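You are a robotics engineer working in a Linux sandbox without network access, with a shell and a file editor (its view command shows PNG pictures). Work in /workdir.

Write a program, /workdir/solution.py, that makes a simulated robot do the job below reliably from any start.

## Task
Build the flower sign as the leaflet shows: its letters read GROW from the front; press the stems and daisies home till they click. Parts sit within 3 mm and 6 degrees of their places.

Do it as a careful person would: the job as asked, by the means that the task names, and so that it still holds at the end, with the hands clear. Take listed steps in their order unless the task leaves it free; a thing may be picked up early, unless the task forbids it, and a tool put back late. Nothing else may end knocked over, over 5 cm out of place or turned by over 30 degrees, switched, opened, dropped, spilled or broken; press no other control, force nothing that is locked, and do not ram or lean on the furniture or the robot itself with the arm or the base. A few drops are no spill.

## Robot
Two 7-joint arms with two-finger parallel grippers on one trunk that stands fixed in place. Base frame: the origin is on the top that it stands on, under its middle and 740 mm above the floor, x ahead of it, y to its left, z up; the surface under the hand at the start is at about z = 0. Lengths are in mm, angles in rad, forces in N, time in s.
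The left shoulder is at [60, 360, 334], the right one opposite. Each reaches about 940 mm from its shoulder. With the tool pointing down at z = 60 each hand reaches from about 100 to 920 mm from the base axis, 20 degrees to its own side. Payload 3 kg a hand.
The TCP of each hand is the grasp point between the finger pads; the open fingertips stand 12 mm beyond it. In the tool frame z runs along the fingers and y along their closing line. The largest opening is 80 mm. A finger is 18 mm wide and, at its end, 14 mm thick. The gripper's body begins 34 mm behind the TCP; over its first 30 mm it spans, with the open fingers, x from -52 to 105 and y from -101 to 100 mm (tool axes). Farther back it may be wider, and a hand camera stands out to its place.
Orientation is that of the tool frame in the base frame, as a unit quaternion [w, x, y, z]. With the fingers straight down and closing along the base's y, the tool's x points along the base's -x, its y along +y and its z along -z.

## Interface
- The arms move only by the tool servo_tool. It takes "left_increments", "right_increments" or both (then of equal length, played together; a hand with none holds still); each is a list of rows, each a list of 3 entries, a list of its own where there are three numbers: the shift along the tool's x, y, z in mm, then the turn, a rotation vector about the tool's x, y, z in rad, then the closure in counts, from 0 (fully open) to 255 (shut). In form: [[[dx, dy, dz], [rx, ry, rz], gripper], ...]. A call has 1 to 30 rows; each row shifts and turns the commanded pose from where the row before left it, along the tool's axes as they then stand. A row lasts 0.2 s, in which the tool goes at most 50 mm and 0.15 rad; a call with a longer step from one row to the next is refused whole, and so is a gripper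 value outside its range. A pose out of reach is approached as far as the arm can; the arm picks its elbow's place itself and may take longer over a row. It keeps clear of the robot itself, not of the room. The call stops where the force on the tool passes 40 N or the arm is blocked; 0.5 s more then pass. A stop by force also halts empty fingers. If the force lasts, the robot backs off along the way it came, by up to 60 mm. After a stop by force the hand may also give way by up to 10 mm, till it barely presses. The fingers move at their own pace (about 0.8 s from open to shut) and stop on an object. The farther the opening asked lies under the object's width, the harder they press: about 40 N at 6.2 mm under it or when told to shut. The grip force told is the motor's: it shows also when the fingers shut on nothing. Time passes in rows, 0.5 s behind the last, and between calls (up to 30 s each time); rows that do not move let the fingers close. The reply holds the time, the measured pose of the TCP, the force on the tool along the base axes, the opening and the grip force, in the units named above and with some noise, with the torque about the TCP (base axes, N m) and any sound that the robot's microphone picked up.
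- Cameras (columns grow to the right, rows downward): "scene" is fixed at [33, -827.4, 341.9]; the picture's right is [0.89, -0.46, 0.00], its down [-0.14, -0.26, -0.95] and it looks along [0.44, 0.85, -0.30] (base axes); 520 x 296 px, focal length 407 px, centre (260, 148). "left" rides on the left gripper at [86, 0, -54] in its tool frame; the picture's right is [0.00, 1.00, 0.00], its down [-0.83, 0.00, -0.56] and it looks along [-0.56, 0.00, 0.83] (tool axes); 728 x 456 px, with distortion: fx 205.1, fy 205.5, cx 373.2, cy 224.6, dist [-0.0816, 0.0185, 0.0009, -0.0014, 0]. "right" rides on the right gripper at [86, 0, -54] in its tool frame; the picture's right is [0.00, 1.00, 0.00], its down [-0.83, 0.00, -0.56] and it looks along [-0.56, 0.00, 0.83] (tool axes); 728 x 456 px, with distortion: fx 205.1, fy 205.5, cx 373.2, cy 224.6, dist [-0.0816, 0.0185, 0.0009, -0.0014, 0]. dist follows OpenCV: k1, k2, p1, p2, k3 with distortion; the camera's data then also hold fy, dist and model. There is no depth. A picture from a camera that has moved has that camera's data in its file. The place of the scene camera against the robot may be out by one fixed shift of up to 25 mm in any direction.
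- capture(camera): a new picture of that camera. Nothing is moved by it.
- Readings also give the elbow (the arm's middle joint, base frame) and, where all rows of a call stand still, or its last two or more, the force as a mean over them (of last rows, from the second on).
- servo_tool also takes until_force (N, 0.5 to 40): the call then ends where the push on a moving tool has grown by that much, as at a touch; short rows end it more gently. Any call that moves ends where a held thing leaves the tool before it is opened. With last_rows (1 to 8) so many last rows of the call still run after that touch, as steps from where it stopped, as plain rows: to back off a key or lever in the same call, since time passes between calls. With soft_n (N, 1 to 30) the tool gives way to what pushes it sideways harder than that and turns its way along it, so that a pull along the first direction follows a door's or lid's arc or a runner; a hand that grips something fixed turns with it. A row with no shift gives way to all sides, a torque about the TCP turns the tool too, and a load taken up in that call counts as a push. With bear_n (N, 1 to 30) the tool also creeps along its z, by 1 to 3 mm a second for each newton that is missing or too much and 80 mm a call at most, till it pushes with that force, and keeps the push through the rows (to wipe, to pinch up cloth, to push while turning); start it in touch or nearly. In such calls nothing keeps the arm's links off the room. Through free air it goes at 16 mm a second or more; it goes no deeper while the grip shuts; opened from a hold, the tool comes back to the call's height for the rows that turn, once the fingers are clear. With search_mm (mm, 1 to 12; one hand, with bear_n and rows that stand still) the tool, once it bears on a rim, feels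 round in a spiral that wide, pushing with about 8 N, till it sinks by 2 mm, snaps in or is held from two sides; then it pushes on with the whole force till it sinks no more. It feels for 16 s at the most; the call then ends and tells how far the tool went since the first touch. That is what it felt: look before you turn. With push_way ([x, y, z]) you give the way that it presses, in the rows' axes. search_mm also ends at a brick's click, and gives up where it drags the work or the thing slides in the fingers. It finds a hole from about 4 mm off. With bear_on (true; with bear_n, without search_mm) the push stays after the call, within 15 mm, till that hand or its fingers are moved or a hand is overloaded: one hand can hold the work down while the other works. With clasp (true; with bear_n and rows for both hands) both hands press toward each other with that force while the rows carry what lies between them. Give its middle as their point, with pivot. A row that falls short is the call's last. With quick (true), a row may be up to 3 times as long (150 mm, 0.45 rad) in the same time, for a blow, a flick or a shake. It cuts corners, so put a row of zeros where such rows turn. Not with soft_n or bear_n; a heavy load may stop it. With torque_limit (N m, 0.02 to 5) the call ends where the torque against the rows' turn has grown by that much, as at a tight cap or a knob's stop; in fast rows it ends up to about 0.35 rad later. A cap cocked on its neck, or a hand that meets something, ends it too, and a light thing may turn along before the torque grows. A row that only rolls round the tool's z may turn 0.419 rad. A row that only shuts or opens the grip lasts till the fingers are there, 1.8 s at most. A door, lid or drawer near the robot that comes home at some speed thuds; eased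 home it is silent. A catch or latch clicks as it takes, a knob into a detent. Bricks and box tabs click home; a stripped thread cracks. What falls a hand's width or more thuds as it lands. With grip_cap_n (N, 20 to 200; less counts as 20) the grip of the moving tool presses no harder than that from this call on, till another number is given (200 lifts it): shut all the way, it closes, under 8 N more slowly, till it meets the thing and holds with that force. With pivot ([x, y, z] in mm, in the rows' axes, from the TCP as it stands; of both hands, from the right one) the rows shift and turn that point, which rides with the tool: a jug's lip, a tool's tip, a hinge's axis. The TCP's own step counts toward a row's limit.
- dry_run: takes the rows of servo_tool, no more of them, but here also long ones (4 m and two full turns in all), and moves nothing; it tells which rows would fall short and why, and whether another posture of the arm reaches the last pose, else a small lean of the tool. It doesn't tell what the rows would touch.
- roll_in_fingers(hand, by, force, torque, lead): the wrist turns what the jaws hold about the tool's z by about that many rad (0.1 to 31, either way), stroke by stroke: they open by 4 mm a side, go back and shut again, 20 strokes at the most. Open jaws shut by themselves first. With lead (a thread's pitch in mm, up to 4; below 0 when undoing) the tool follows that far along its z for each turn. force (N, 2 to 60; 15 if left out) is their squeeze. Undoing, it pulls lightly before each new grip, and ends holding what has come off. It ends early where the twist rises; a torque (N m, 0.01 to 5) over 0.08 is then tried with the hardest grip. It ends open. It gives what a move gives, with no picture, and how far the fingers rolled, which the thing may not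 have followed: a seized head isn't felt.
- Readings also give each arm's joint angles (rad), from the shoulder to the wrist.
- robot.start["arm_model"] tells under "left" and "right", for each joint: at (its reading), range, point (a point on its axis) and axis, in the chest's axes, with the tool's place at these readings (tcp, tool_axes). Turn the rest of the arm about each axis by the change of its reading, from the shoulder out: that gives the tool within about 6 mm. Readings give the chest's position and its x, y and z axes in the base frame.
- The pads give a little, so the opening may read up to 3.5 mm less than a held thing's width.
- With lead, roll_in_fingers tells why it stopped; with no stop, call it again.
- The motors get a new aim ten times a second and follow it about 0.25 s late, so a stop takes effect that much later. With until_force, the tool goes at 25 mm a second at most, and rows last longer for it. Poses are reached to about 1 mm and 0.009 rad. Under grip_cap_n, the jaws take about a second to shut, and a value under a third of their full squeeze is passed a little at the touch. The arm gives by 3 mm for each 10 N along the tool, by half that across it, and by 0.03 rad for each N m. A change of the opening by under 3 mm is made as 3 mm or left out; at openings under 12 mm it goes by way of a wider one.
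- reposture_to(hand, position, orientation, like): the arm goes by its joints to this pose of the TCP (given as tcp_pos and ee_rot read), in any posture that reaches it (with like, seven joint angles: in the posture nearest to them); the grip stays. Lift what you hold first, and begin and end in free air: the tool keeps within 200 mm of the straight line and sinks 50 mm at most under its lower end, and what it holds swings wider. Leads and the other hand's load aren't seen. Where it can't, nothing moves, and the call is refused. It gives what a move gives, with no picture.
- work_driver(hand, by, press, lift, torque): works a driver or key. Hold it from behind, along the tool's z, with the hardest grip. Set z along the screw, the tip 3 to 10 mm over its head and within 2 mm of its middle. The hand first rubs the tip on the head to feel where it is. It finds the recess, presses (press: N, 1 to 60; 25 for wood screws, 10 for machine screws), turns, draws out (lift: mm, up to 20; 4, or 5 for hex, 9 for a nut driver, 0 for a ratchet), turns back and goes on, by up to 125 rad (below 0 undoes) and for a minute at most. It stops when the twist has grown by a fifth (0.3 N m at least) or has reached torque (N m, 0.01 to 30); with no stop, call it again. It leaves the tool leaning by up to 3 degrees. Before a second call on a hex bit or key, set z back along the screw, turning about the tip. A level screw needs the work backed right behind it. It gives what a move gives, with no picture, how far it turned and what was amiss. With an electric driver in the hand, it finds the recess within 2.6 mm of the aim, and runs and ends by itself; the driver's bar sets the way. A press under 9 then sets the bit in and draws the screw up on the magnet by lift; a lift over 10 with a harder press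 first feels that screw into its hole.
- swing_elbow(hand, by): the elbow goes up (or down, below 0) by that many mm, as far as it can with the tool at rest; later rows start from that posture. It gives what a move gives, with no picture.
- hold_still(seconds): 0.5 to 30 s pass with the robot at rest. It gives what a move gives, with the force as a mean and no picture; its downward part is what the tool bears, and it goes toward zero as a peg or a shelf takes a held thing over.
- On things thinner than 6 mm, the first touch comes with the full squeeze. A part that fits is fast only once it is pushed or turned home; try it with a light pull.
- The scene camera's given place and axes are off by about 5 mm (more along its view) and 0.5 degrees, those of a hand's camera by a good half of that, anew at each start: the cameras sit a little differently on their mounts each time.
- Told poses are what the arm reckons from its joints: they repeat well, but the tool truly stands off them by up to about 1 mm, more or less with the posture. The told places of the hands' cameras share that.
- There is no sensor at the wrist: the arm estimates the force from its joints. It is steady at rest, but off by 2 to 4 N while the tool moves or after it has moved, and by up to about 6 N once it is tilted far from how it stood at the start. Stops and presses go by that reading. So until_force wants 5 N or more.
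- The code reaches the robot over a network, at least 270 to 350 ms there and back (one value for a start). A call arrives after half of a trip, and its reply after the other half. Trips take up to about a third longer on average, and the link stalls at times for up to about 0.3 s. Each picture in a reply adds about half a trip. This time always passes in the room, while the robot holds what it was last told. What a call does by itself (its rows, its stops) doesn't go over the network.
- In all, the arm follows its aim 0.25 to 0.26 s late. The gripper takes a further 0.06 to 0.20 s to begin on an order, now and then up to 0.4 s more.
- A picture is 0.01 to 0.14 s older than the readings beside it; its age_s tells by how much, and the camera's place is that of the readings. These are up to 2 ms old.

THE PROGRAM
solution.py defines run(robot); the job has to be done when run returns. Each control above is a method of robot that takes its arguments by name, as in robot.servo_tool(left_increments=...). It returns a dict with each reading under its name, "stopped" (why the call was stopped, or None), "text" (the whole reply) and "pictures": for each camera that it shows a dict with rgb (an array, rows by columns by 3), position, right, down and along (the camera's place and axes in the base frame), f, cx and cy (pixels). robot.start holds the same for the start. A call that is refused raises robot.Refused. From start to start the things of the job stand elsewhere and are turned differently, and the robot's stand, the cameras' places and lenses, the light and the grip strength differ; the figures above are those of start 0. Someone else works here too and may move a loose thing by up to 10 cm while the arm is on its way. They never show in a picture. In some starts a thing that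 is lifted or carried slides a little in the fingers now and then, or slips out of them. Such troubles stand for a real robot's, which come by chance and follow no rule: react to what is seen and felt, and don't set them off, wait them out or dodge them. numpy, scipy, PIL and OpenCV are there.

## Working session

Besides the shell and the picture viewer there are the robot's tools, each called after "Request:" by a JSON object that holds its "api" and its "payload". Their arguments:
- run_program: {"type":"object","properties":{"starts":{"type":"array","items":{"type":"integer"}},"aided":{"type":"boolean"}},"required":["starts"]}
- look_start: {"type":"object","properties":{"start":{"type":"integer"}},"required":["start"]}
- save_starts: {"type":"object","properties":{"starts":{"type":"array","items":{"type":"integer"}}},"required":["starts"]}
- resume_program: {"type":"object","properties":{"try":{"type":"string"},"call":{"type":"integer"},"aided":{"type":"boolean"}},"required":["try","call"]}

Start 0 reads:
clock: 0.0
left_tcp_pos: [634.8, 151.1, 252.3]
left_ee_rot: [-0.001, 0.0, 1.0, 0.0]
left_contact_force: [0.0, 0.0, 0.0]
left_moment: [0.0, 0.0, 0.0]
left_grip_width: 80.0
left_grasp_force: 0.0
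left_joint angles: [0.232, 0.272, 0.124, 1.923, -0.04, 0.949, 0.375]
left_elbow: [217.2, 312.0, 615.9]
right_tcp_pos: [473.2, -210.3, 328.0]
right_ee_rot: [0.0, 0.0, 1.0, 0.0]
right_contact_force: [0.0, 0.0, 0.0]
right_moment: [0.0, 0.0, 0.0]
right_grip_width: 80.0
right_grasp_force: 0.0
right_joint angles: [0.157, -0.325, 0.18, 2.424, 0.066, 1.037, 0.295]
right_elbow: [34.1, -349.1, 659.0]
chest position: [-0.1, 0.1, 334.1]
chest axes: [[1.0, 0.0, 0.0], [0.0, 1.0, 0.0], [0.0, 0.0, 1.0]]
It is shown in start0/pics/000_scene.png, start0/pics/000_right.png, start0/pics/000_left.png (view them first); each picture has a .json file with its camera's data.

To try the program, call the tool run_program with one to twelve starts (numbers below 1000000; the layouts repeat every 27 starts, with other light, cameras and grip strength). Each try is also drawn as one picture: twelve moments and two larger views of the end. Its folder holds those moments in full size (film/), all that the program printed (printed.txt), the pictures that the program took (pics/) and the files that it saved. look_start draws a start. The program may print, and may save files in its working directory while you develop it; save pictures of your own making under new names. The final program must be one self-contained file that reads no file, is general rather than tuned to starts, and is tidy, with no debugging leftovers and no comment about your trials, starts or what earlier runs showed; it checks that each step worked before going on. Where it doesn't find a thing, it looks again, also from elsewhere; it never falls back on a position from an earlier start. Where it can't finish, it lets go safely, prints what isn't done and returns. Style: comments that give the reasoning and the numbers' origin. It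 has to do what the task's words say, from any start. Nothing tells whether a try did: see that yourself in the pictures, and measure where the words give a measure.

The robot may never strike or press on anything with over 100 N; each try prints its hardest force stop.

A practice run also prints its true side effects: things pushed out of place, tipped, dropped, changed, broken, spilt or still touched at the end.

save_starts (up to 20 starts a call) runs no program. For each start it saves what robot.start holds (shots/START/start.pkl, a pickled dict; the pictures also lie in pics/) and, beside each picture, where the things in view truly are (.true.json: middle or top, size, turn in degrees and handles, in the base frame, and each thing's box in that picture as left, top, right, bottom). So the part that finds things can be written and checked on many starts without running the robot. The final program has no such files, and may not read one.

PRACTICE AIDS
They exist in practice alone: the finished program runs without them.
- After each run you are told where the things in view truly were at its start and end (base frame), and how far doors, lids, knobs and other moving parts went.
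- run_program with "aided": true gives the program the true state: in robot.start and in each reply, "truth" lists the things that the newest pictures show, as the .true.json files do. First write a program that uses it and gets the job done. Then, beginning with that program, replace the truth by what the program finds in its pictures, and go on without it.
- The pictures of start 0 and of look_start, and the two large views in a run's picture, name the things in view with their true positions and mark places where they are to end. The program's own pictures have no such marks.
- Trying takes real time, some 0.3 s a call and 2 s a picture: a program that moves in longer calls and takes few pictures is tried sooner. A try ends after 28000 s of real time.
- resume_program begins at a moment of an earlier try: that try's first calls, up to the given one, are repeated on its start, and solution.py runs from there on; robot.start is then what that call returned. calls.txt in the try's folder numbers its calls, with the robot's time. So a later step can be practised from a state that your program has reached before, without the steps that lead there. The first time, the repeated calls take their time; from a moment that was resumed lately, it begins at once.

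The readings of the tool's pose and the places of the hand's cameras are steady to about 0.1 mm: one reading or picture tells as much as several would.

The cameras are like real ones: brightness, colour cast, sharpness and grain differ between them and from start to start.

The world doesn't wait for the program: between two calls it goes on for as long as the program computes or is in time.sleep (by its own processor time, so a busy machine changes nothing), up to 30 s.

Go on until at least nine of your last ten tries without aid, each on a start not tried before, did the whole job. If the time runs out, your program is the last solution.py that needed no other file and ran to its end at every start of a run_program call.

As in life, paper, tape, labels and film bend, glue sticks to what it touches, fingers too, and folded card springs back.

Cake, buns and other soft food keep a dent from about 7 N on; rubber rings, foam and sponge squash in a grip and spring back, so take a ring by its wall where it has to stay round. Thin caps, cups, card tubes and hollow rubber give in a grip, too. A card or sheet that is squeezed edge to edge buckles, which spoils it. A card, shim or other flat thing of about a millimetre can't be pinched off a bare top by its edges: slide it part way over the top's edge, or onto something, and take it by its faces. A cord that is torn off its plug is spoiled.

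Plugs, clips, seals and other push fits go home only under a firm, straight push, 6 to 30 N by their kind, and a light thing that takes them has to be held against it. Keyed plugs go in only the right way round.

```bash
cd /workdir; ls -laR . | head -50; cat start0/pics/*.json; nproc; free -g; python3 -c "import cv2, scipy, numpy; print(cv2.__version__, scipy.__version__, numpy.__version__)"
```

```text
.:
total 16
drwxr-xr-x  4 agent agent 4096 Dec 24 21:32 .
drwxr-xr-x 22 root  root  4096 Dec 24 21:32 ..
drwxr-xr-x  2 agent agent 4096 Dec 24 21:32 pics
drwxr-xr-x  3 agent agent 4096 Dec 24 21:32 start0

./pics:
total 8
drwxr-xr-x 2 agent agent 4096 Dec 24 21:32 .
drwxr-xr-x 4 agent agent 4096 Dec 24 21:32 ..

./start0:
total 12
drwxr-xr-x 3 agent agent 4096 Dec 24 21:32 .
drwxr-xr-x 4 agent agent 4096 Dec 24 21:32 ..
drwxr-xr-x 2 agent agent 4096 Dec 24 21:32 pics

./start0/pics:
total 1168
drwxr-xr-x 2 agent agent   4096 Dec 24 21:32 .
drwxr-xr-x 3 agent agent   4096 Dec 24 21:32 ..
-rw-r--r-- 1 agent agent    272 Jan  1  1970 000_left.json
-rw-r--r-- 1 agent agent 484119 Jan  1  1970 000_left.png
-rw-r--r-- 1 agent agent    273 Jan  1  1970 000_right.json
-rw-r--r-- 1 agent agent 420133 Jan  1  1970 000_right.png
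-rw-r--r-- 1 agent agent    195 Jan  1  1970 000_scene.json
-rw-r--r-- 1 agent agent 262346 Jan  1  1970 000_scene.png
{"position": [549.3, 151.8, 306.6], "right": [0.0014, 1.0, -0.001], "down": [0.8276, -0.0005, 0.5612], "along": [0.5612, -0.0017, -0.8276], "f": 205.1, "cx": 373.2, "cy": 224.6, "fy": 205.5, "dist": [-0.0816, 0.0185, 0.0009, -0.0014, 0], "model": "radial", "age_s": 0.051}{"position": [387.2, -210.3, 383.1], "right": [0.001, 1.0, -0.0007], "down": [0.8269, -0.0005, 0.5624], "along": [0.5624, -0.0012, -0.8269], "f": 205.1, "cx": 373.2, "cy": 224.6, "fy": 205.5, "dist": [-0.0816, 0.0185, 0.0009, -0.0014, 0], "model": "radial", "age_s": 0.028}{"position": [33.0, -827.4, 341.9], "right": [0.8877, -0.4604, 0.0], "down": [-0.1367, -0.2635, -0.9549], "along": [0.4396, 0.8477, -0.2968], "f": 406.6, "cx": 260.0, "cy": 148.0, "age_s": 0.105}2
               total        used        free      shared  buff/cache   available
Mem:               3           0           3           0           0           3
Swap:              0           0           0
4.12.0 1.16.1 2.3.5
```

View /workdir/start0/pics/000_scene.png

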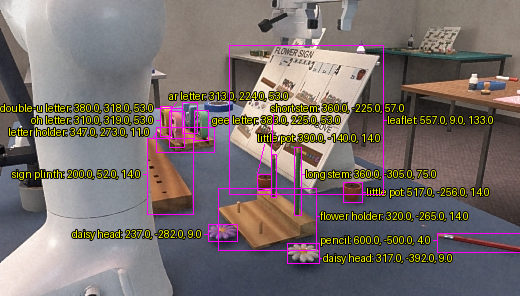

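View /workdir/start0/pics/000_right.png

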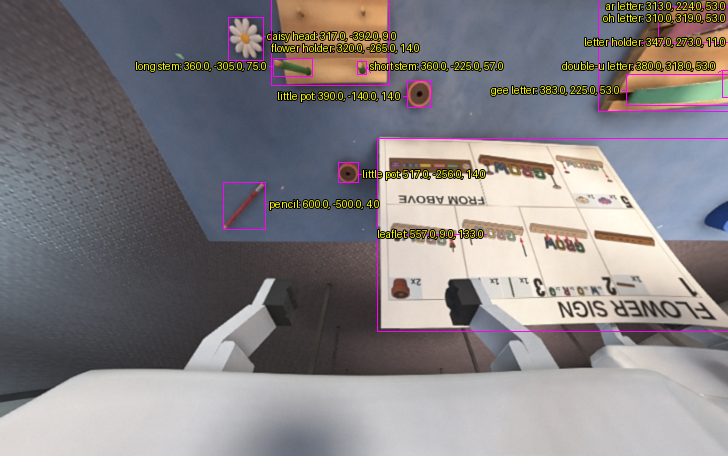

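View /workdir/start0/pics/000_left.png

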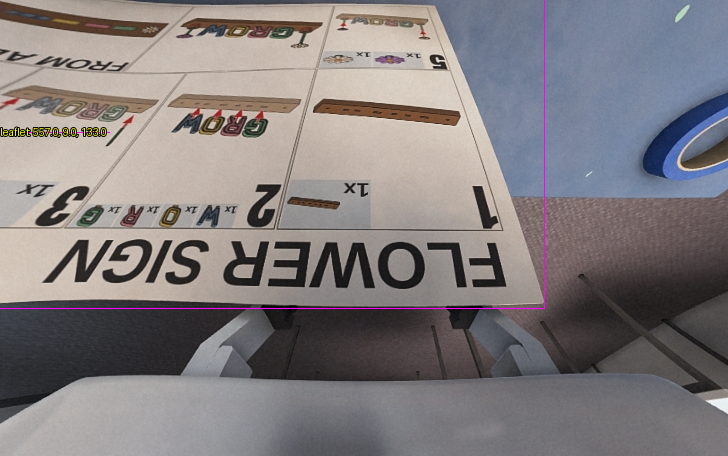

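Request:
{"api": "save_starts", "payload": {"starts": [0,1,2,3,4,5,6,7,8,9,10,11,12,13]}}

```text
shots/0: start.pkl, pics/000_scene.true.json, pics/000_right.true.json, pics/000_left.true.json
shots/1: start.pkl, pics/000_scene.true.json, pics/000_right.true.json, pics/000_left.true.json
shots/2: start.pkl, pics/000_scene.true.json, pics/000_right.true.json, pics/000_left.true.json
shots/3: start.pkl, pics/000_scene.true.json, pics/000_right.true.json, pics/000_left.true.json
shots/4: start.pkl, pics/000_scene.true.json, pics/000_right.true.json, pics/000_left.true.json
shots/5: start.pkl, pics/000_scene.true.json, pics/000_right.true.json, pics/000_left.true.json
shots/6: start.pkl, pics/000_scene.true.json, pics/000_right.true.json, pics/000_left.true.json
shots/7: start.pkl, pics/000_scene.true.json, pics/000_right.true.json, pics/000_left.true.json
shots/8: start.pkl, pics/000_scene.true.json, pics/000_right.true.json, pics/000_left.true.json
shots/9: start.pkl, pics/000_scene.true.json, pics/000_right.true.json, pics/000_left.true.json
shots/10: start.pkl, pics/000_scene.true.json, pics/000_right.true.json, pics/000_left.true.json
shots/11: start.pkl, pics/000_scene.true.json, pics/000_right.true.json, pics/000_left.true.json
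shots/12: start.pkl, pics/000_scene.true.json, pics/000_right.true.json, pics/000_left.true.json
shots/13: start.pkl, pics/000_scene.true.json, pics/000_right.true.json, pics/000_left.true.json
```

Request:
{"api": "look_start", "payload": {"start": 1}}

```text
clock: 0.0
left_tcp_pos: [479.9, 469.9, 282.9]
left_ee_rot: [0.0, 0.0, 1.0, 0.0]
left_contact_force: [0.0, 0.0, 0.0]
left_moment: [0.0, 0.0, 0.0]
left_grip_width: 79.9
left_grasp_force: 0.0
left_joint angles: [-0.284, -0.279, 0.028, 2.512, 0.01, 0.909, -0.264]
left_elbow: [52.9, 356.0, 661.2]
right_tcp_pos: [626.6, -22.6, 305.8]
right_ee_rot: [0.0, 0.0, 1.0, 0.0]
right_contact_force: [0.0, 0.0, 0.0]
right_moment: [0.0, 0.0, 0.0]
right_grip_width: 79.9
right_grasp_force: 0.1
right_joint angles: [0.466, 0.361, 0.082, 1.648, -0.031, 1.134, 0.557]
right_elbow: [225.1, -269.1, 601.1]
chest position: [-0.1, -0.0, 334.1]
chest axes: [[1.0, 0.0, 0.0], [0.0, 1.0, 0.0], [0.0, 0.0, 1.0]]
head pan, tilt: [0.337, 1.189]
pictures: runs/002_start1/pics/000_scene.png, runs/002_start1/pics/000_right.png, runs/002_start1/pics/000_left.png
```

```bash
cd /workdir; cat shots/0/pics/000_scene.true.json; echo; python3 -c "
import pickle
d=pickle.load(open('shots/0/start.pkl','rb'))
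for k,v in d.items():
    if k=='pictures':
        for c,p in v.items(): print(c,{a:(b.shape if hasattr(b,'shape') and a=='rgb' else b) for a,b in p.items()})
    else: print(k,v)
"
```

```text
{"time_s": 0.0, "things": [{"name": "sign plinth", "centre": [200.0, 52.0, 14.0], "size": [410.0, 90.0, 28.0], "yaw": -94.0, "tilt": 0, "foot_top_z": [0.0, 28.0], "box": [147, 138, 193, 214]}, {"name": "gee letter", "centre": [383.0, 225.0, 53.0], "size": [58.0, 18.0, 86.0], "yaw": 92.0, "tilt": 2, "foot_top_z": [9.0, 97.0], "box": [194, 110, 208, 140]}, {"name": "ar letter", "centre": [313.0, 224.0, 53.0], "size": [55.0, 18.0, 86.0], "yaw": -88.0, "tilt": 0, "foot_top_z": [10.0, 96.0], "box": [169, 111, 184, 147]}, {"name": "oh letter", "centre": [310.0, 319.0, 53.0], "size": [58.0, 18.0, 86.0], "yaw": -88.0, "tilt": 2, "foot_top_z": [9.0, 97.0], "box": [160, 106, 171, 136]}, {"name": "double-u letter", "centre": [380.0, 318.0, 53.0], "size": [75.0, 18.0, 86.0], "yaw": -88.0, "tilt": 0, "foot_top_z": [10.0, 96.0], "box": [182, 102, 197, 133]}, {"name": "little pot", "centre": [517.0, -256.0, 14.0], "size": [35.0, 33.0, 28.0], "yaw": 56.0, "tilt": 0, "foot_top_z": [0.0, 28.0], "box": [343, 182, 362, 202]}, {"name": "little pot", "centre": [390.0, -140.0, 14.0], "size": [35.0, 33.0, 28.0], "yaw": -157.0, "tilt": 0, "foot_top_z": [0.0, 28.0], "box": [257, 174, 271, 190]}, {"name": "long stem", "centre": [360.0, -305.0, 75.0], "size": [8.0, 8.0, 133.0], "yaw": -90.0, "tilt": 0, "foot_top_z": [8.0, 141.0], "box": [294, 147, 301, 215]}, {"name": "daisy head", "centre": [317.0, -392.0, 9.0], "size": [46.0, 46.0, 17.0], "yaw": 162.0, "tilt": 0, "foot_top_z": [0.0, 17.0], "box": [287, 243, 319, 263]}, {"name": "short stem", "centre": [360.0, -225.0, 57.0], "size": [8.0, 8.0, 98.0], "yaw":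 -90.0, "tilt": 0, "foot_top_z": [8.0, 106.0], "box": [271, 154, 276, 197]}, {"name": "daisy head", "centre": [237.0, -282.0, 9.0], "size": [46.0, 46.0, 17.0], "yaw": -95.0, "tilt": 0, "foot_top_z": [0.0, 17.0], "box": [208, 224, 237, 241]}, {"name": "leaflet", "centre": [557.0, 9.0, 133.0], "size": [420.0, 193.0, 265.0], "yaw": -91.0, "tilt": 0, "foot_top_z": [0.0, 265.0], "box": [229, 45, 383, 194]}, {"name": "flower holder", "centre": [320.0, -265.0, 14.0], "size": [150.0, 110.0, 28.0], "yaw": -90.0, "tilt": 0, "foot_top_z": [0.0, 28.0], "box": [218, 188, 316, 250]}, {"name": "letter holder", "centre": [347.0, 273.0, 11.0], "size": [180.0, 110.0, 21.0], "yaw": -88.0, "tilt": 0, "foot_top_z": [0.0, 21.0], "box": [156, 127, 214, 152]}, {"name": "pencil", "centre": [600.0, -500.0, 4.0], "size": [172.0, 8.0, 8.0], "yaw": -50.0, "tilt": 0, "foot_top_z": [0.0, 8.0], "box": [437, 233, 520, 252]}]}
stopped None
text clock: 0.0
left_tcp_pos: [634.8, 151.1, 252.3]
left_ee_rot: [-0.001, 0.0, 1.0, 0.0]
left_contact_force: [0.0, 0.0, 0.0]
left_moment: [0.0, 0.0, 0.0]
left_grip_width: 80.0
left_grasp_force: 0.0
left_joint angles: [0.232, 0.272, 0.124, 1.923, -0.04, 0.949, 0.375]
left_elbow: [217.2, 312.0, 615.9]
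right_tcp_pos: [473.2, -210.3, 328.0]
right_ee_rot: [0.0, 0.0, 1.0, 0.0]
right_contact_force: [0.0, 0.0, 0.0]
right_moment: [0.0, 0.0, 0.0]
right_grip_width: 80.0
right_grasp_force: 0.0
right_joint angles: [0.157, -0.325, 0.18, 2.424, 0.066, 1.037, 0.295]
right_elbow: [34.1, -349.1, 659.0]
chest position: [-0.1, 0.1, 334.1]
chest axes: [[1.0, 0.0, 0.0], [0.0, 1.0, 0.0], [0.0, 0.0, 1.0]]
clock 0.0
left_tcp_pos [634.8, 151.1, 252.3]
left_ee_rot [-0.001, 0.0, 1.0, 0.0]
left_contact_force [0.0, 0.0, 0.0]
left_moment [0.0, 0.0, 0.0]
left_grip_width 80.0
left_grasp_force 0.0
left_joint angles [0.232, 0.272, 0.124, 1.923, -0.04, 0.949, 0.375]
left_elbow [217.2, 312.0, 615.9]
right_tcp_pos [473.2, -210.3, 328.0]
right_ee_rot [0.0, 0.0, 1.0, 0.0]
right_contact_force [0.0, 0.0, 0.0]
right_moment [0.0, 0.0, 0.0]
right_grip_width 80.0
right_grasp_force 0.0
right_joint angles [0.157, -0.325, 0.18, 2.424, 0.066, 1.037, 0.295]
right_elbow [34.1, -349.1, 659.0]
chest position [-0.1, 0.1, 334.1]
chest axes [[1.0, 0.0, 0.0], [0.0, 1.0, 0.0], [0.0, 0.0, 1.0]]
scene {'position': array([  33. , -827.4,  341.9]), 'right': array([ 0.8877, -0.4604,  0.    ]), 'down': array([-0.1367, -0.2635, -0.9549]), 'along': array([ 0.4396,  0.8477, -0.2968]), 'f': 406.6, 'cx': 260.0, 'cy': 148.0, 'age_s': 0.105, 'rgb': (296, 520, 3)}
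right {'position': array([ 387.2, -210.3,  383.1]), 'right': array([ 1.e-03,  1.e+00, -7.e-04]), 'down': array([ 8.269e-01, -5.000e-04,  5.624e-01]), 'along': array([ 0.5624, -0.0012, -0.8269]), 'f': 205.1, 'cx': 373.2, 'cy': 224.6, 'fy': 205.5, 'dist': array([-0.0816,  0.0185,  0.0009, -0.0014,  0.    ]), 'model': 'radial', 'age_s': 0.028, 'rgb': (456, 728, 3)}
left {'position': array([549.3, 151.8, 306.6]), 'right': array([ 0.0014,  1.    , -0.001 ]), 'down': array([ 8.276e-01, -5.000e-04,  5.612e-01]), 'along': array([ 0.5612, -0.0017, -0.8276]), 'f': 205.1, 'cx': 373.2, 'cy': 224.6, 'fy': 205.5, 'dist': array([-0.0816,  0.0185,  0.0009, -0.0014,  0.    ]), 'model': 'radial', 'age_s': 0.051, 'rgb': (456, 728, 3)}
arm_model {'left': {'at': [0.233, 0.27245, 0.12357, 1.9237, -0.04014, 0.94876, 0.37507], 'range': [[-2.86234, 2.86234], [-1.72788, 1.72788], [-2.86234, 2.86234], [0.10472, 3.03687], [-2.86234, 2.86234], [-0.57596, 3.12414], [-3.64774, 2.07694]], 'point': [[60.0, 360.0, 0.0], [60.0, 360.0, 0.0], [142.7, 340.4, 304.4], [217.1, 312.3, 282.4], [553.2, 183.2, 125.3], [553.2, 183.2, 125.3], [634.9, 151.0, 18.2]], 'axis': [[0.0, 0.0, -1.0], [0.2309, 0.973, 0.0], [-0.2618, 0.0621, -0.9631], [0.3447, 0.9381, -0.0332], [-0.7555, 0.2982, 0.5834], [0.3668, 0.9303, -0.0005], [0.0011, 0.0001, 1.0]], 'slides': [False, False, False, False, False, False, False], 'tcp': [634.8, 150.9, -81.8], 'tool_axes': [[-1.0, 0.0005, 0.0011], [0.0005, 1.0, -0.0001], [-0.0011, -0.0001, -1.0]]}, 'right': {'at': [0.15743, -0.32498, 0.17994, 2.42513, 0.06632, 1.03725, 0.29426], 'range': [[-2.86234, 2.86234], [-1.72788, 1.72788], [-2.86234, 2.86234], [0.10472, 3.03687], [-2.86234, 2.86234], [-0.57596, 3.12414], [-3.64774, 2.07694]], 'point': [[60.0, -360.0, 0.0], [60.0, -360.0, 0.0], [-39.6, -375.8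, 299.5], [34.0, -349.2, 325.4], [388.9, -235.9, 201.1], [388.9, -235.9, 201.1], [473.2, -210.3, 94.1]], 'axis': [[0.0, 0.0, 1.0], [-0.1568, 0.9876, 0.0], [-0.3153, -0.0501, 0.9477], [-0.3217, 0.9451, -0.0571], [0.8241, 0.2498, -0.5083], [-0.2901, 0.957, 0.0], [0.0003, 0.0001, -1.0]], 'slides': [False, False, False, False, False, False, False], 'tcp': [473.2, -210.3, -5.9], 'tool_axes': [[-1.0, -0.0001, -0.0003], [-0.0001, 1.0, 0.0001], [0.0003, 0.0001, -1.0]]}}
```

Request:
{"api": "save_starts", "payload": {"starts": [14,15,16,17,18,19,20,21,22,23,24,25,26]}}

```text
shots/14: start.pkl, pics/000_scene.true.json, pics/000_right.true.json, pics/000_left.true.json
shots/15: start.pkl, pics/000_scene.true.json, pics/000_right.true.json, pics/000_left.true.json
shots/16: start.pkl, pics/000_scene.true.json, pics/000_right.true.json, pics/000_left.true.json
shots/17: start.pkl, pics/000_scene.true.json, pics/000_right.true.json, pics/000_left.true.json
shots/18: start.pkl, pics/000_scene.true.json, pics/000_right.true.json, pics/000_left.true.json
shots/19: start.pkl, pics/000_scene.true.json, pics/000_right.true.json, pics/000_left.true.json
shots/20: start.pkl, pics/000_scene.true.json, pics/000_right.true.json, pics/000_left.true.json
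shots/21: start.pkl, pics/000_scene.true.json, pics/000_right.true.json, pics/000_left.true.json
shots/22: start.pkl, pics/000_scene.true.json, pics/000_right.true.json, pics/000_left.true.json
shots/23: start.pkl, pics/000_scene.true.json, pics/000_right.true.json, pics/000_left.true.json
shots/24: start.pkl, pics/000_scene.true.json, pics/000_right.true.json, pics/000_left.true.json
shots/25: start.pkl, pics/000_scene.true.json, pics/000_right.true.json, pics/000_left.true.json
shots/26: start.pkl, pics/000_scene.true.json, pics/000_right.true.json, pics/000_left.true.json
```

View /workdir/runs/002_start1/pics/000_scene.png

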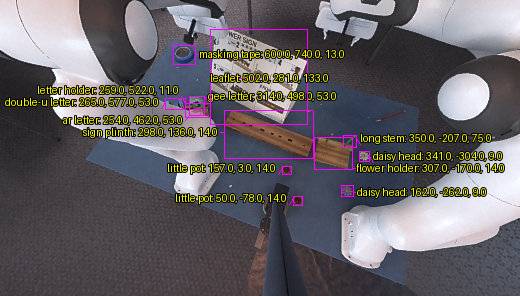

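```bash
cd /workdir; cat > tab.py <<'E'
import pickle, json, numpy as np
for s in range(27):
    d=pickle.load(open(f'shots/{s}/start.pkl','rb'))
    T={}
    for c in ['scene','left','right']:
        for t in json.load(open(f'shots/{s}/pics/000_{c}.true.json'))['things']:
            T[(t['name'],tuple(t['centre']))]=t
    p=d['pictures']['scene']
    print('== start',s,'L',d['left_tcp_pos'],'R',d['right_tcp_pos'],'cam',p['position'],p['along'],p['f'],p['rgb'].shape, 'hand',d['pictures']['left']['f'],d['pictures']['left']['rgb'].shape, 'chest',d['chest position'], d['arm_model']['left']['point'][0], [k for k in d if 'head' in k])
    print('   ', '; '.join(f"{k[0]} {tuple(int(x) for x in k[1])} y{int(t['yaw'])}" for k,t in sorted(T.items())))
E
python3 tab.py
```

```text
== start 0 L [634.8, 151.1, 252.3] R [473.2, -210.3, 328.0] cam [  33.  -827.4  341.9] [ 0.4396  0.8477 -0.2968] 406.6 (296, 520, 3) hand 205.1 (456, 728, 3) chest [-0.1, 0.1, 334.1] [60.0, 360.0, 0.0] []
    ar letter (313, 224, 53) y-88; daisy head (237, -282, 9) y-95; daisy head (317, -392, 9) y162; double-u letter (380, 318, 53) y-88; flower holder (320, -265, 14) y-90; gee letter (383, 225, 53) y92; leaflet (557, 9, 133) y-91; letter holder (347, 273, 11) y-88; little pot (390, -140, 14) y-157; little pot (517, -256, 14) y56; long stem (360, -305, 75) y-90; oh letter (310, 319, 53) y-88; pencil (600, -500, 4) y-50; short stem (360, -225, 57) y-90; sign plinth (200, 52, 14) y-94
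== start 1 L [479.9, 469.9, 282.9] R [626.6, -22.6, 305.8] cam [-96.3  22.4 861.3] [ 0.3525  0.1236 -0.9276] 196.6 (296, 520, 3) hand 205.1 (456, 728, 3) chest [-0.1, -0.0, 334.1] [60.0, 360.0, 0.0] ['head pan, tilt']
    ar letter (254, 462, 53) y-58; daisy head (162, -262, 9) y99; daisy head (341, -304, 9) y110; double-u letter (265, 577, 53) y-58; flower holder (307, -170, 14) y-86; gee letter (314, 498, 53) y122; leaflet (502, 281, 133) y-99; letter holder (259, 522, 11) y-58; little pot (50, -78, 14) y154; little pot (157, 3, 14) y116; long stem (350, -207, 75) y-86; masking tape (600, 740, 13) y-90; sign plinth (298, 136, 14) y87
== start 2 L [533.5, 288.9, 293.3] R [662.6, -201.8, 296.4] cam [ -18.7   30.5 1085.3] [ 0.2647  0.0019 -0.9643] 406.6 (296, 520, 3) hand 205.1 (456, 728, 3) chest [-0.0, 0.1, 333.9] [60.0, 360.0, 0.0] []
    ar letter (388, 359, 53) y-84; daisy head (154, -123, 9) y13; daisy head (349, -101, 9) y116; double-u letter (449, 457, 53) y-84; flower holder (336, -250, 14) y-80; gee letter (458, 365, 53) y96; leaflet (548, 60, 133) y-81; letter holder (418, 410, 11) y-84; little pot (104, 54, 14) y137; little pot (343, -437, 14) y107; long stem (382, -282, 75) y-80; oh letter (379, 454, 53) y-84; pencil (600, -500, 4) y-50; short stem (368, -204, 57) y-80; sign plinth (240, 70, 14) y-90
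== start 3 L [487.4, 462.7, 347.4] R [646.2, -55.0, 322.5] cam [ 144.3 1015.4  333.1] [ 0.2558 -0.9373 -0.2366] 406.6 (296, 520, 3) hand 205.1 (456, 728, 3) chest [0.1, -0.1, 334.1] [60.0, 360.0, 0.0] []
    ar letter (253, 433, 53) y-84; daisy head (369, -35, 9) y63; daisy head (445, -128, 9) y-135; double-u letter (313, 532, 53) y-84; gee letter (323, 439, 53) y96; leaflet (552, 293, 133) y-93; letter holder (283, 484, 11) y-84; little pot (161, -139, 14) y-3; little pot (425, -258, 14) y0; long stem (360, -205, 75) y-90; masking tape (600, 740, 13) y-90; oh letter (243, 528, 53) y-84; short stem (360, -125, 57) y-90; sign plinth (209, 137, 14) y-96
== start 4 L [360.0, 558.7, 340.4] R [590.5, 81.3, 274.6] cam [  29.5 1061.2  543.6] [ 0.21   -0.8395 -0.5011] 375.9 (296, 520, 3) hand 205.1 (456, 728, 3) chest [-0.1, 0.0, 333.9] [60.0, 360.0, 0.0] []
    ar letter (260, 575, 53) y-107; daisy head (302, -179, 9) y101; double-u letter (354, 642, 53) y-107; flower holder (292, -55, 14) y-87; gee letter (327, 553, 53) y73; leaflet (533, 375, 133) y-96; letter holder (308, 610, 11) y-107; little pot (401, 51, 14) y45; little pot (477, -33, 14) y-40; long stem (334, -93, 75) y-87; oh letter (288, 665, 53) y-107; short stem (330, -13, 57) y-87; sign plinth (251, 256, 14) y103
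== start 5 L [504.4, 269.4, 257.0] R [492.5, -171.0, 310.7] cam [ -25.2   37.1 1043.5] [ 0.2596 -0.0333 -0.9651] 385.1 (296, 520, 3) hand 205.1 (456, 728, 3) chest [0.1, 0.1, 334.0] [60.0, 360.0, 0.0] []
    ar letter (265, 305, 53) y-119; daisy head (157, -233, 9) y-173; daisy head (341, -83, 9) y35; double-u letter (371, 350, 53) y-119; flower holder (327, -402, 14) y-89; gee letter (325, 269, 53) y61; leaflet (548, -158, 133) y-94; letter holder (319, 329, 11) y-119; little pot (215, -376, 14) y133; little pot (342, -256, 14) y16; long stem (368, -442, 75) y-89; masking tape (600, 540, 13) y-90; oh letter (312, 387, 53) y-119; short stem (367, -362, 57) y-89; sign plinth (240, -30, 14) y-90
== start 6 L [376.8, 507.6, 256.5] R [575.8, 3.2, 248.1] cam [-285.  -429.6  442. ] [ 0.5972  0.6926 -0.4046] 354.4 (296, 520, 3) hand 205.1 (456, 728, 3) chest [0.2, 0.0, 333.9] [60.0, 360.0, 0.0] []
    ar letter (328, 587, 53) y-125; daisy head (143, -156, 9) y124; daisy head (167, 76, 9) y168; double-u letter (438, 621, 53) y-125; flower holder (272, -73, 14) y-91; gee letter (384, 545, 53) y55; leaflet (571, 226, 133) y-93; letter holder (384, 605, 11) y-125; little pot (157, -84, 14) y-106; little pot (376, -12, 14) y-160; long stem (311, -114, 75) y-91; oh letter (383, 664, 53) y-125; pencil (600, -300, 4) y-50; short stem (313, -34, 57) y-91; sign plinth (305, 253, 14) y99
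== start 7 L [366.1, 520.1, 334.4] R [555.6, 71.0, 304.5] cam [-773.8 1974.5  950.9] [ 0.4213 -0.8291 -0.3676] 406.6 (296, 520, 3) hand 205.1 (456, 728, 3) chest [0.2, 0.1, 334.0] [60.0, 360.0, 0.0] []
    ar letter (236, 445, 53) y-69; daisy head (442, -181, 9) y-14; double-u letter (269, 556, 53) y-69; gee letter (302, 469, 53) y111; leaflet (538, 170, 133) y-85; letter holder (252, 503, 11) y-69; little pot (8, 102, 14) y-90; oh letter (202, 534, 53) y-69; sign plinth (294, 155, 14) y73
== start 8 L [557.2, -52.1, 326.6] R [341.7, -507.9, 346.9] cam [-1107.4 -1574.2  1361.2] [ 0.592   0.5881 -0.5511] 406.6 (296, 520, 3) hand 205.1 (456, 728, 3) chest [0.1, -0.0, 334.0] [60.0, 360.0, 0.0] []
    ar letter (110, 3, 53) y-116; daisy head (192, -732, 9) y44; daisy head (378, -672, 9) y46; double-u letter (213, 55, 53) y-116; flower holder (269, -594, 14) y-88; gee letter (173, -29, 53) y64; leaflet (457, -186, 133) y-91; little pot (115, -549, 14) y-150; little pot (289, -366, 14) y-150; long stem (310, -633, 75) y-88; oh letter (152, 88, 53) y-116; short stem (308, -553, 57) y-88; sign plinth (90, -175, 14) y3
== start 9 L [351.8, 482.9, 330.9] R [607.4, 38.8, 291.1] cam [ -9.9  92.3 986.2] [ 0.2368  0.0108 -0.9715] 367.4 (296, 520, 3) hand 205.1 (456, 728, 3) chest [-0.0, -0.0, 333.9] [60.0, 360.0, 0.0] []
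    ar letter (326, 343, 53) y-83; daisy head (395, -28, 9) y158; daisy head (411, -128, 9) y-127; double-u letter (385, 442, 53) y-83; flower holder (320, -165, 14) y-90; gee letter (396, 350, 53) y97; leaflet (557, 221, 133) y-85; letter holder (355, 394, 11) y-83; little pot (145, -248, 14) y-43; little pot (154, 2, 14) y-91; long stem (360, -205, 75) y-90; oh letter (315, 437, 53) y-83; short stem (360, -125, 57) y-90; sign plinth (178, 192, 14) y4
== start 10 L [574.6, 377.1, 316.9] R [589.3, -198.5, 277.9] cam [ -77.3   78.2 1012.5] [ 0.3889 -0.0342 -0.9207] 332.2 (296, 520, 3) hand 205.1 (456, 728, 3) chest [0.3, 0.2, 334.0] [60.0, 360.0, 0.0] []
    ar letter (380, 359, 53) y-84; daisy head (248, -237, 9) y-20; daisy head (321, -142, 9) y0; double-u letter (440, 457, 53) y-84; flower holder (329, -297, 14) y-87; gee letter (449, 365, 53) y96; leaflet (512, 16, 133) y-95; letter holder (410, 410, 11) y-84; little pot (165, -261, 14) y88; little pot (323, -35, 14) y74; long stem (372, -335, 75) y-87; masking tape (600, 640, 13) y-90; oh letter (370, 453, 53) y-84; pencil (600, -500, 4) y-50; short stem (367, -255, 57) y-87; sign plinth (208, 68, 14) y-96
== start 11 L [472.0, 354.5, 352.3] R [571.8, -168.1, 246.7] cam [-87.9   1.7 864.6] [ 0.4157  0.0098 -0.9094] 178.8 (296, 520, 3) hand 205.1 (456, 728, 3) chest [-0.1, -0.0, 334.2] [60.0, 360.0, 0.0] ['head pan, tilt']
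    ar letter (291, 388, 53) y-77; daisy head (327, -22, 9) y170; daisy head (421, -187, 9) y146; double-u letter (339, 493, 53) y-77; flower holder (202, -249, 14) y-99; gee letter (359, 402, 53) y103; leaflet (520, 119, 133) y-90; letter holder (314, 443, 11) y-77; little pot (123, 70, 14) y-89; little pot (495, -369, 14) y55; oh letter (270, 481, 53) y-77; pencil (600, -500, 4) y-50; sign plinth (240, 70, 14) y-90
== start 12 L [68.8, 779.4, 317.1] R [553.6, 82.3, 327.9] cam [-99.4  29.9 861.4] [ 0.3357  0.1651 -0.9274] 201.9 (296, 520, 3) hand 205.1 (456, 728, 3) chest [0.0, 0.0, 334.0] [60.0, 360.0, 0.0] ['head pan, tilt']
    ar letter (138, 593, 53) y-71; daisy head (155, -163, 9) y-176; daisy head (155, 7, 9) y68; double-u letter (174, 702, 53) y-71; flower holder (321, -53, 14) y-86; gee letter (205, 614, 53) y109; leaflet (520, 374, 133) y-81; letter holder (155, 649, 11) y-71; little pot (152, 174, 14) y-111; little pot (245, -226, 14) y99; long stem (364, -89, 75) y-86; oh letter (107, 682, 53) y-71; short stem (358, -10, 57) y-86; sign plinth (276, 252, 14) y-95
== start 13 L [504.7, 443.6, 257.3] R [639.0, -20.6, 334.2] cam [ -35.7  -13.5 1101.6] [ 0.1984  0.0707 -0.9776] 277.2 (296, 520, 3) hand 205.1 (456, 728, 3) chest [0.1, 0.1, 333.8] [60.0, 360.0, 0.0] []
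    ar letter (406, 395, 53) y-63; daisy head (147, -80, 9) y159; daisy head (421, -145, 9) y-152; double-u letter (426, 509, 53) y-63; gee letter (468, 426, 53) y117; leaflet (560, 112, 133) y-90; letter holder (415, 453, 11) y-63; little pot (94, 189, 14) y159; little pot (104, -227, 14) y-100; masking tape (600, 690, 13) y-90; oh letter (362, 479, 53) y-63; sign plinth (333, 119, 14) y-103
== start 14 L [601.5, 355.6, 254.3] R [561.2, -195.3, 293.5] cam [ -37.9   86.8 1041.1] [ 0.2771 -0.0723 -0.9581] 367.8 (296, 520, 3) hand 205.1 (456, 728, 3) chest [-0.1, -0.0, 334.0] [60.0, 360.0, 0.0] []
    ar letter (322, 288, 53) y-89; daisy head (230, 4, 9) y-98; daisy head (377, -237, 9) y37; double-u letter (390, 381, 53) y-89; flower holder (401, -374, 14) y-102; gee letter (392, 288, 53) y91; leaflet (561, -18, 133) y-91; letter holder (356, 336, 11) y-89; little pot (261, -290, 14) y-24; little pot (277, -435, 14) y109; long stem (432, -421, 75) y-102; masking tape (600, 540, 13) y-90; oh letter (320, 382, 53) y-89; short stem (448, -343, 57) y-102; sign plinth (214, 137, 14) y-179
== start 15 L [350.9, 497.3, 347.3] R [544.4, 95.7, 280.9] cam [-166.1 1441.1  625.5] [ 0.2217 -0.894  -0.3894] 406.6 (296, 520, 3) hand 205.1 (456, 728, 3) chest [-0.2, 0.1, 334.0] [60.0, 360.0, 0.0] []
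    ar letter (223, 583, 53) y-65; daisy head (305, -136, 18) y94; daisy head (472, -31, 9) y-154; double-u letter (248, 695, 53) y-65; flower holder (359, -85, 14) y-117; gee letter (287, 611, 53) y115; leaflet (476, 320, 133) y-95; letter holder (235, 641, 11) y-65; little pot (155, 265, 14) y124; long stem (377, -139, 75) y-117; oh letter (184, 669, 53) y-65; short stem (413, -68, 57) y-117; sign plinth (275, 258, 14) y-92
== start 16 L [465.8, 266.3, 349.7] R [612.9, -106.0, 296.5] cam [ -52.7  -52.3 1028.1] [ 0.288   0.0764 -0.9546] 332.4 (296, 520, 3) hand 205.1 (456, 728, 3) chest [-0.2, 0.0, 333.8] [60.0, 360.0, 0.0] []
    ar letter (376, 355, 53) y-65; daisy head (150, -13, 9) y-156; daisy head (251, -362, 9) y144; double-u letter (400, 468, 53) y-65; flower holder (285, -255, 14) y-95; gee letter (439, 384, 53) y115; leaflet (537, 69, 133) y-85; letter holder (387, 413, 11) y-65; little pot (355, 2, 14) y-142; little pot (490, -235, 14) y132; long stem (322, -298, 75) y-95; oh letter (335, 441, 53) y-65; short stem (328, -218, 57) y-95; sign plinth (257, 55, 14) y-92
== start 17 L [645.3, 186.5, 248.4] R [504.3, -241.6, 249.5] cam [215.7 867.  345.3] [ 0.2021 -0.945  -0.2571] 406.6 (296, 520, 3) hand 205.1 (456, 728, 3) chest [0.0, 0.1, 334.1] [60.0, 360.0, 0.0] []
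    ar letter (246, 277, 53) y-84; daisy head (127, -180, 9) y74; daisy head (378, -416, 19) y15; double-u letter (306, 375, 53) y-84; flower holder (398, -351, 14) y-76; gee letter (316, 283, 53) y96; leaflet (521, 18, 133) y-101; little pot (149, -55, 14) y-57; little pot (340, -32, 14) y-143; long stem (446, -381, 75) y-76; masking tape (600, 540, 13) y-90; oh letter (237, 371, 53) y-84; pencil (600, -600, 4) y-50; short stem (427, -303, 57) y-76; sign plinth (249, -54, 14) y-91
== start 18 L [340.2, 422.5, 297.4] R [475.6, 93.5, 250.5] cam [-713.8 1586.8  558. ] [ 0.5547 -0.7959 -0.2426] 406.6 (296, 520, 3) hand 205.1 (456, 728, 3) chest [0.0, -0.1, 333.9] [60.0, 360.0, 0.0] []
    ar letter (235, 573, 53) y-96; daisy head (365, 258, 9) y26; daisy head (393, 140, 9) y105; double-u letter (315, 657, 53) y-96; flower holder (379, 7, 14) y-87; gee letter (305, 564, 53) y84; leaflet (544, 388, 133) y-87; letter holder (275, 617, 11) y-96; little pot (131, -150, 14) y16; long stem (421, -32, 75) y-87; oh letter (246, 667, 53) y-96; short stem (417, 48, 57) y-87; sign plinth (247, 269, 14) y-93
== start 19 L [396.0, 458.7, 265.2] R [555.4, 70.7, 318.0] cam [-736.3 -735.   491.8] [ 0.7869  0.5575 -0.2646] 406.6 (296, 520, 3) hand 205.1 (456, 728, 3) chest [0.1, 0.1, 334.1] [60.0, 360.0, 0.0] []
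    ar letter (280, 437, 53) y-121; daisy head (137, -135, 9) y121; daisy head (362, -63, 9) y-160; double-u letter (387, 479, 53) y-121; gee letter (339, 399, 53) y59; leaflet (555, 139, 133) y-92; letter holder (335, 460, 11) y-121; little pot (124, -10, 14) y-105; little pot (506, -274, 14) y-77; masking tape (600, 690, 13) y-90; oh letter (329, 518, 53) y-121; sign plinth (258, 111, 14) y-93
== start 20 L [361.0, 448.9, 299.3] R [513.6, 90.2, 325.1] cam [-802.1 2073.4  946.2] [ 0.4407 -0.8204 -0.3643] 406.6 (296, 520, 3) hand 205.1 (456, 728, 3) chest [0.0, 0.0, 334.1] [60.0, 360.0, 0.0] []
    ar letter (204, 596, 53) y-75; daisy head (347, -181, 9) y89; double-u letter (247, 703, 53) y-75; flower holder (383, -23, 14) y-100; gee letter (271, 613, 53) y105; leaflet (541, 354, 133) y-88; letter holder (225, 651, 11) y-75; little pot (363, 225, 14) y10; long stem (415, -70, 75) y-100; oh letter (178, 687, 53) y-75; short stem (429, 9, 57) y-100; sign plinth (226, 262, 14) y-90
== start 21 L [501.2, 275.7, 322.3] R [553.0, -167.2, 324.3] cam [1215.6 -579.7  497.2] [-0.7195  0.5864 -0.3721] 386.0 (296, 520, 3) hand 205.1 (456, 728, 3) chest [0.1, 0.0, 334.1] [60.0, 360.0, 0.0] []
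    ar letter (456, -346, 53) y116; daisy head (225, 282, 9) y-167; daisy head (464, 422, 9) y-91; double-u letter (433, -459, 53) y116; flower holder (339, 343, 14) y102; gee letter (392, -376, 53) y-64; leaflet (241, -8, 133) y104; letter holder (445, -404, 11) y116; little pot (483, 269, 14) y-101; little pot (608, 310, 14) y-87; long stem (292, 374, 75) y102; oh letter (497, -431, 53) y116; short stem (308, 296, 57) y102; sign plinth (467, -21, 14) y-88
== start 22 L [504.7, -96.4, 355.8] R [401.3, -424.6, 337.5] cam [ -207.  -1279.   1440.1] [ 0.2147  0.5743 -0.7899] 406.6 (296, 520, 3) hand 205.1 (456, 728, 3) chest [-0.1, -0.1, 334.0] [60.0, 360.0, 0.0] []
    ar letter (142, 54, 53) y-93; daisy head (321, -679, 17) y94; double-u letter (217, 142, 53) y-93; flower holder (312, -616, 14) y-81; gee letter (212, 49, 53) y87; leaflet (522, -175, 133) y-82; little pot (155, -582, 14) y67; little pot (423, -530, 14) y140; long stem (358, -649, 75) y-81; oh letter (147, 149, 53) y-93; short stem (345, -570, 57) y-81; sign plinth (301, -258, 14) y90
== start 23 L [533.3, 310.9, 257.0] R [579.3, -194.7, 261.6] cam [-100.3  132.3 1030.2] [ 0.3828 -0.1241 -0.9155] 324.1 (296, 520, 3) hand 205.1 (456, 728, 3) chest [-0.1, 0.0, 334.1] [60.0, 360.0, 0.0] []
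    ar letter (276, 306, 53) y-101; daisy head (284, -133, 9) y-159; daisy head (383, -412, 9) y134; double-u letter (363, 382, 53) y-101; flower holder (244, -341, 14) y-100; gee letter (345, 291, 53) y79; leaflet (509, -29, 133) y-93; letter holder (320, 346, 11) y-101; little pot (39, -175, 14) y91; little pot (253, 31, 14) y20; long stem (276, -387, 75) y-100; masking tape (550, 590, 13) y-90; oh letter (295, 399, 53) y-101; pencil (550, -550, 4) y-50; short stem (290, -309, 57) y-100; sign plinth (156, 12, 14) y-88
== start 24 L [485.1, 279.8, 259.7] R [503.2, -140.2, 262.6] cam [ 892.  -814.9  374.1] [-0.4477  0.8404 -0.3054] 406.6 (296, 520, 3) hand 205.1 (456, 728, 3) chest [-0.2, 0.2, 333.8] [60.0, 360.0, 0.0] []
    ar letter (533, -328, 53) y86; daisy head (278, 452, 9) y89; daisy head (500, 73, 9) y-140; double-u letter (456, -415, 53) y86; flower holder (342, 311, 14) y95; gee letter (463, -322, 53) y-94; leaflet (212, -59, 133) y92; letter holder (494, -373, 11) y86; little pot (179, 337, 14) y-41; little pot (354, 468, 14) y-133; long stem (299, 347, 75) y95; oh letter (526, -423, 53) y86; short stem (306, 267, 57) y95; sign plinth (400, -1, 14) y91
== start 25 L [411.2, 444.3, 260.7] R [631.4, 54.0, 291.9] cam [-178.9 1393.8  569.7] [ 0.3537 -0.8617 -0.3639] 406.6 (296, 520, 3) hand 205.1 (456, 728, 3) chest [0.0, -0.1, 333.9] [60.0, 360.0, 0.0] []
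    ar letter (211, 591, 53) y-78; daisy head (454, -10, 9) y-76; double-u letter (260, 695, 53) y-78; gee letter (279, 604, 53) y102; leaflet (566, 385, 133) y-96; letter holder (235, 645, 11) y-78; little pot (400, 191, 14) y128; little pot (568, -29, 14) y-10; long stem (266, -130, 75) y-114; oh letter (191, 684, 53) y-78; short stem (299, -57, 57) y-114; sign plinth (216, 244, 14) y-104
== start 26 L [410.9, 483.2, 354.6] R [531.6, 55.2, 339.9] cam [ -62.7   41.9 1032.9] [ 0.2984  0.0734 -0.9516] 316.5 (296, 520, 3) hand 205.1 (456, 728, 3) chest [-0.0, -0.0, 334.0] [60.0, 360.0, 0.0] []
    ar letter (386, 459, 53) y-66; daisy head (135, 78, 9) y42; daisy head (381, -21, 9) y61; double-u letter (412, 571, 53) y-66; gee letter (450, 486, 53) y114; leaflet (555, 148, 133) y-87; letter holder (398, 517, 11) y-66; little pot (124, -67, 14) y9; little pot (384, 163, 14) y-83; long stem (286, -251, 75) y-83; oh letter (347, 545, 53) y-66; short stem (277, -172, 57) y-83; sign plinth (258, 147, 14) y-84
```

```bash
cd /workdir; mkdir -p v; cat > mont.py <<'E'
import pickle, numpy as np, cv2
ims=[]
for s in range(27):
    d=pickle.load(open(f'shots/{s}/start.pkl','rb'))
    im=d['pictures']['scene']['rgb'][:,:,::-1].copy()
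    im=cv2.resize(im,(520,296))
    cv2.putText(im,str(s),(5,25),0,0.9,(0,255,255),2)
    ims.append(im)
for k in range(3):
    a=ims[k*9:k*9+9]
    cv2.imwrite(f'v/scene{k}.png',np.vstack([np.hstack(a[i*3:i*3+3]) for i in range(3)]))
E
python3 mont.py
```

```text
(no output)
```

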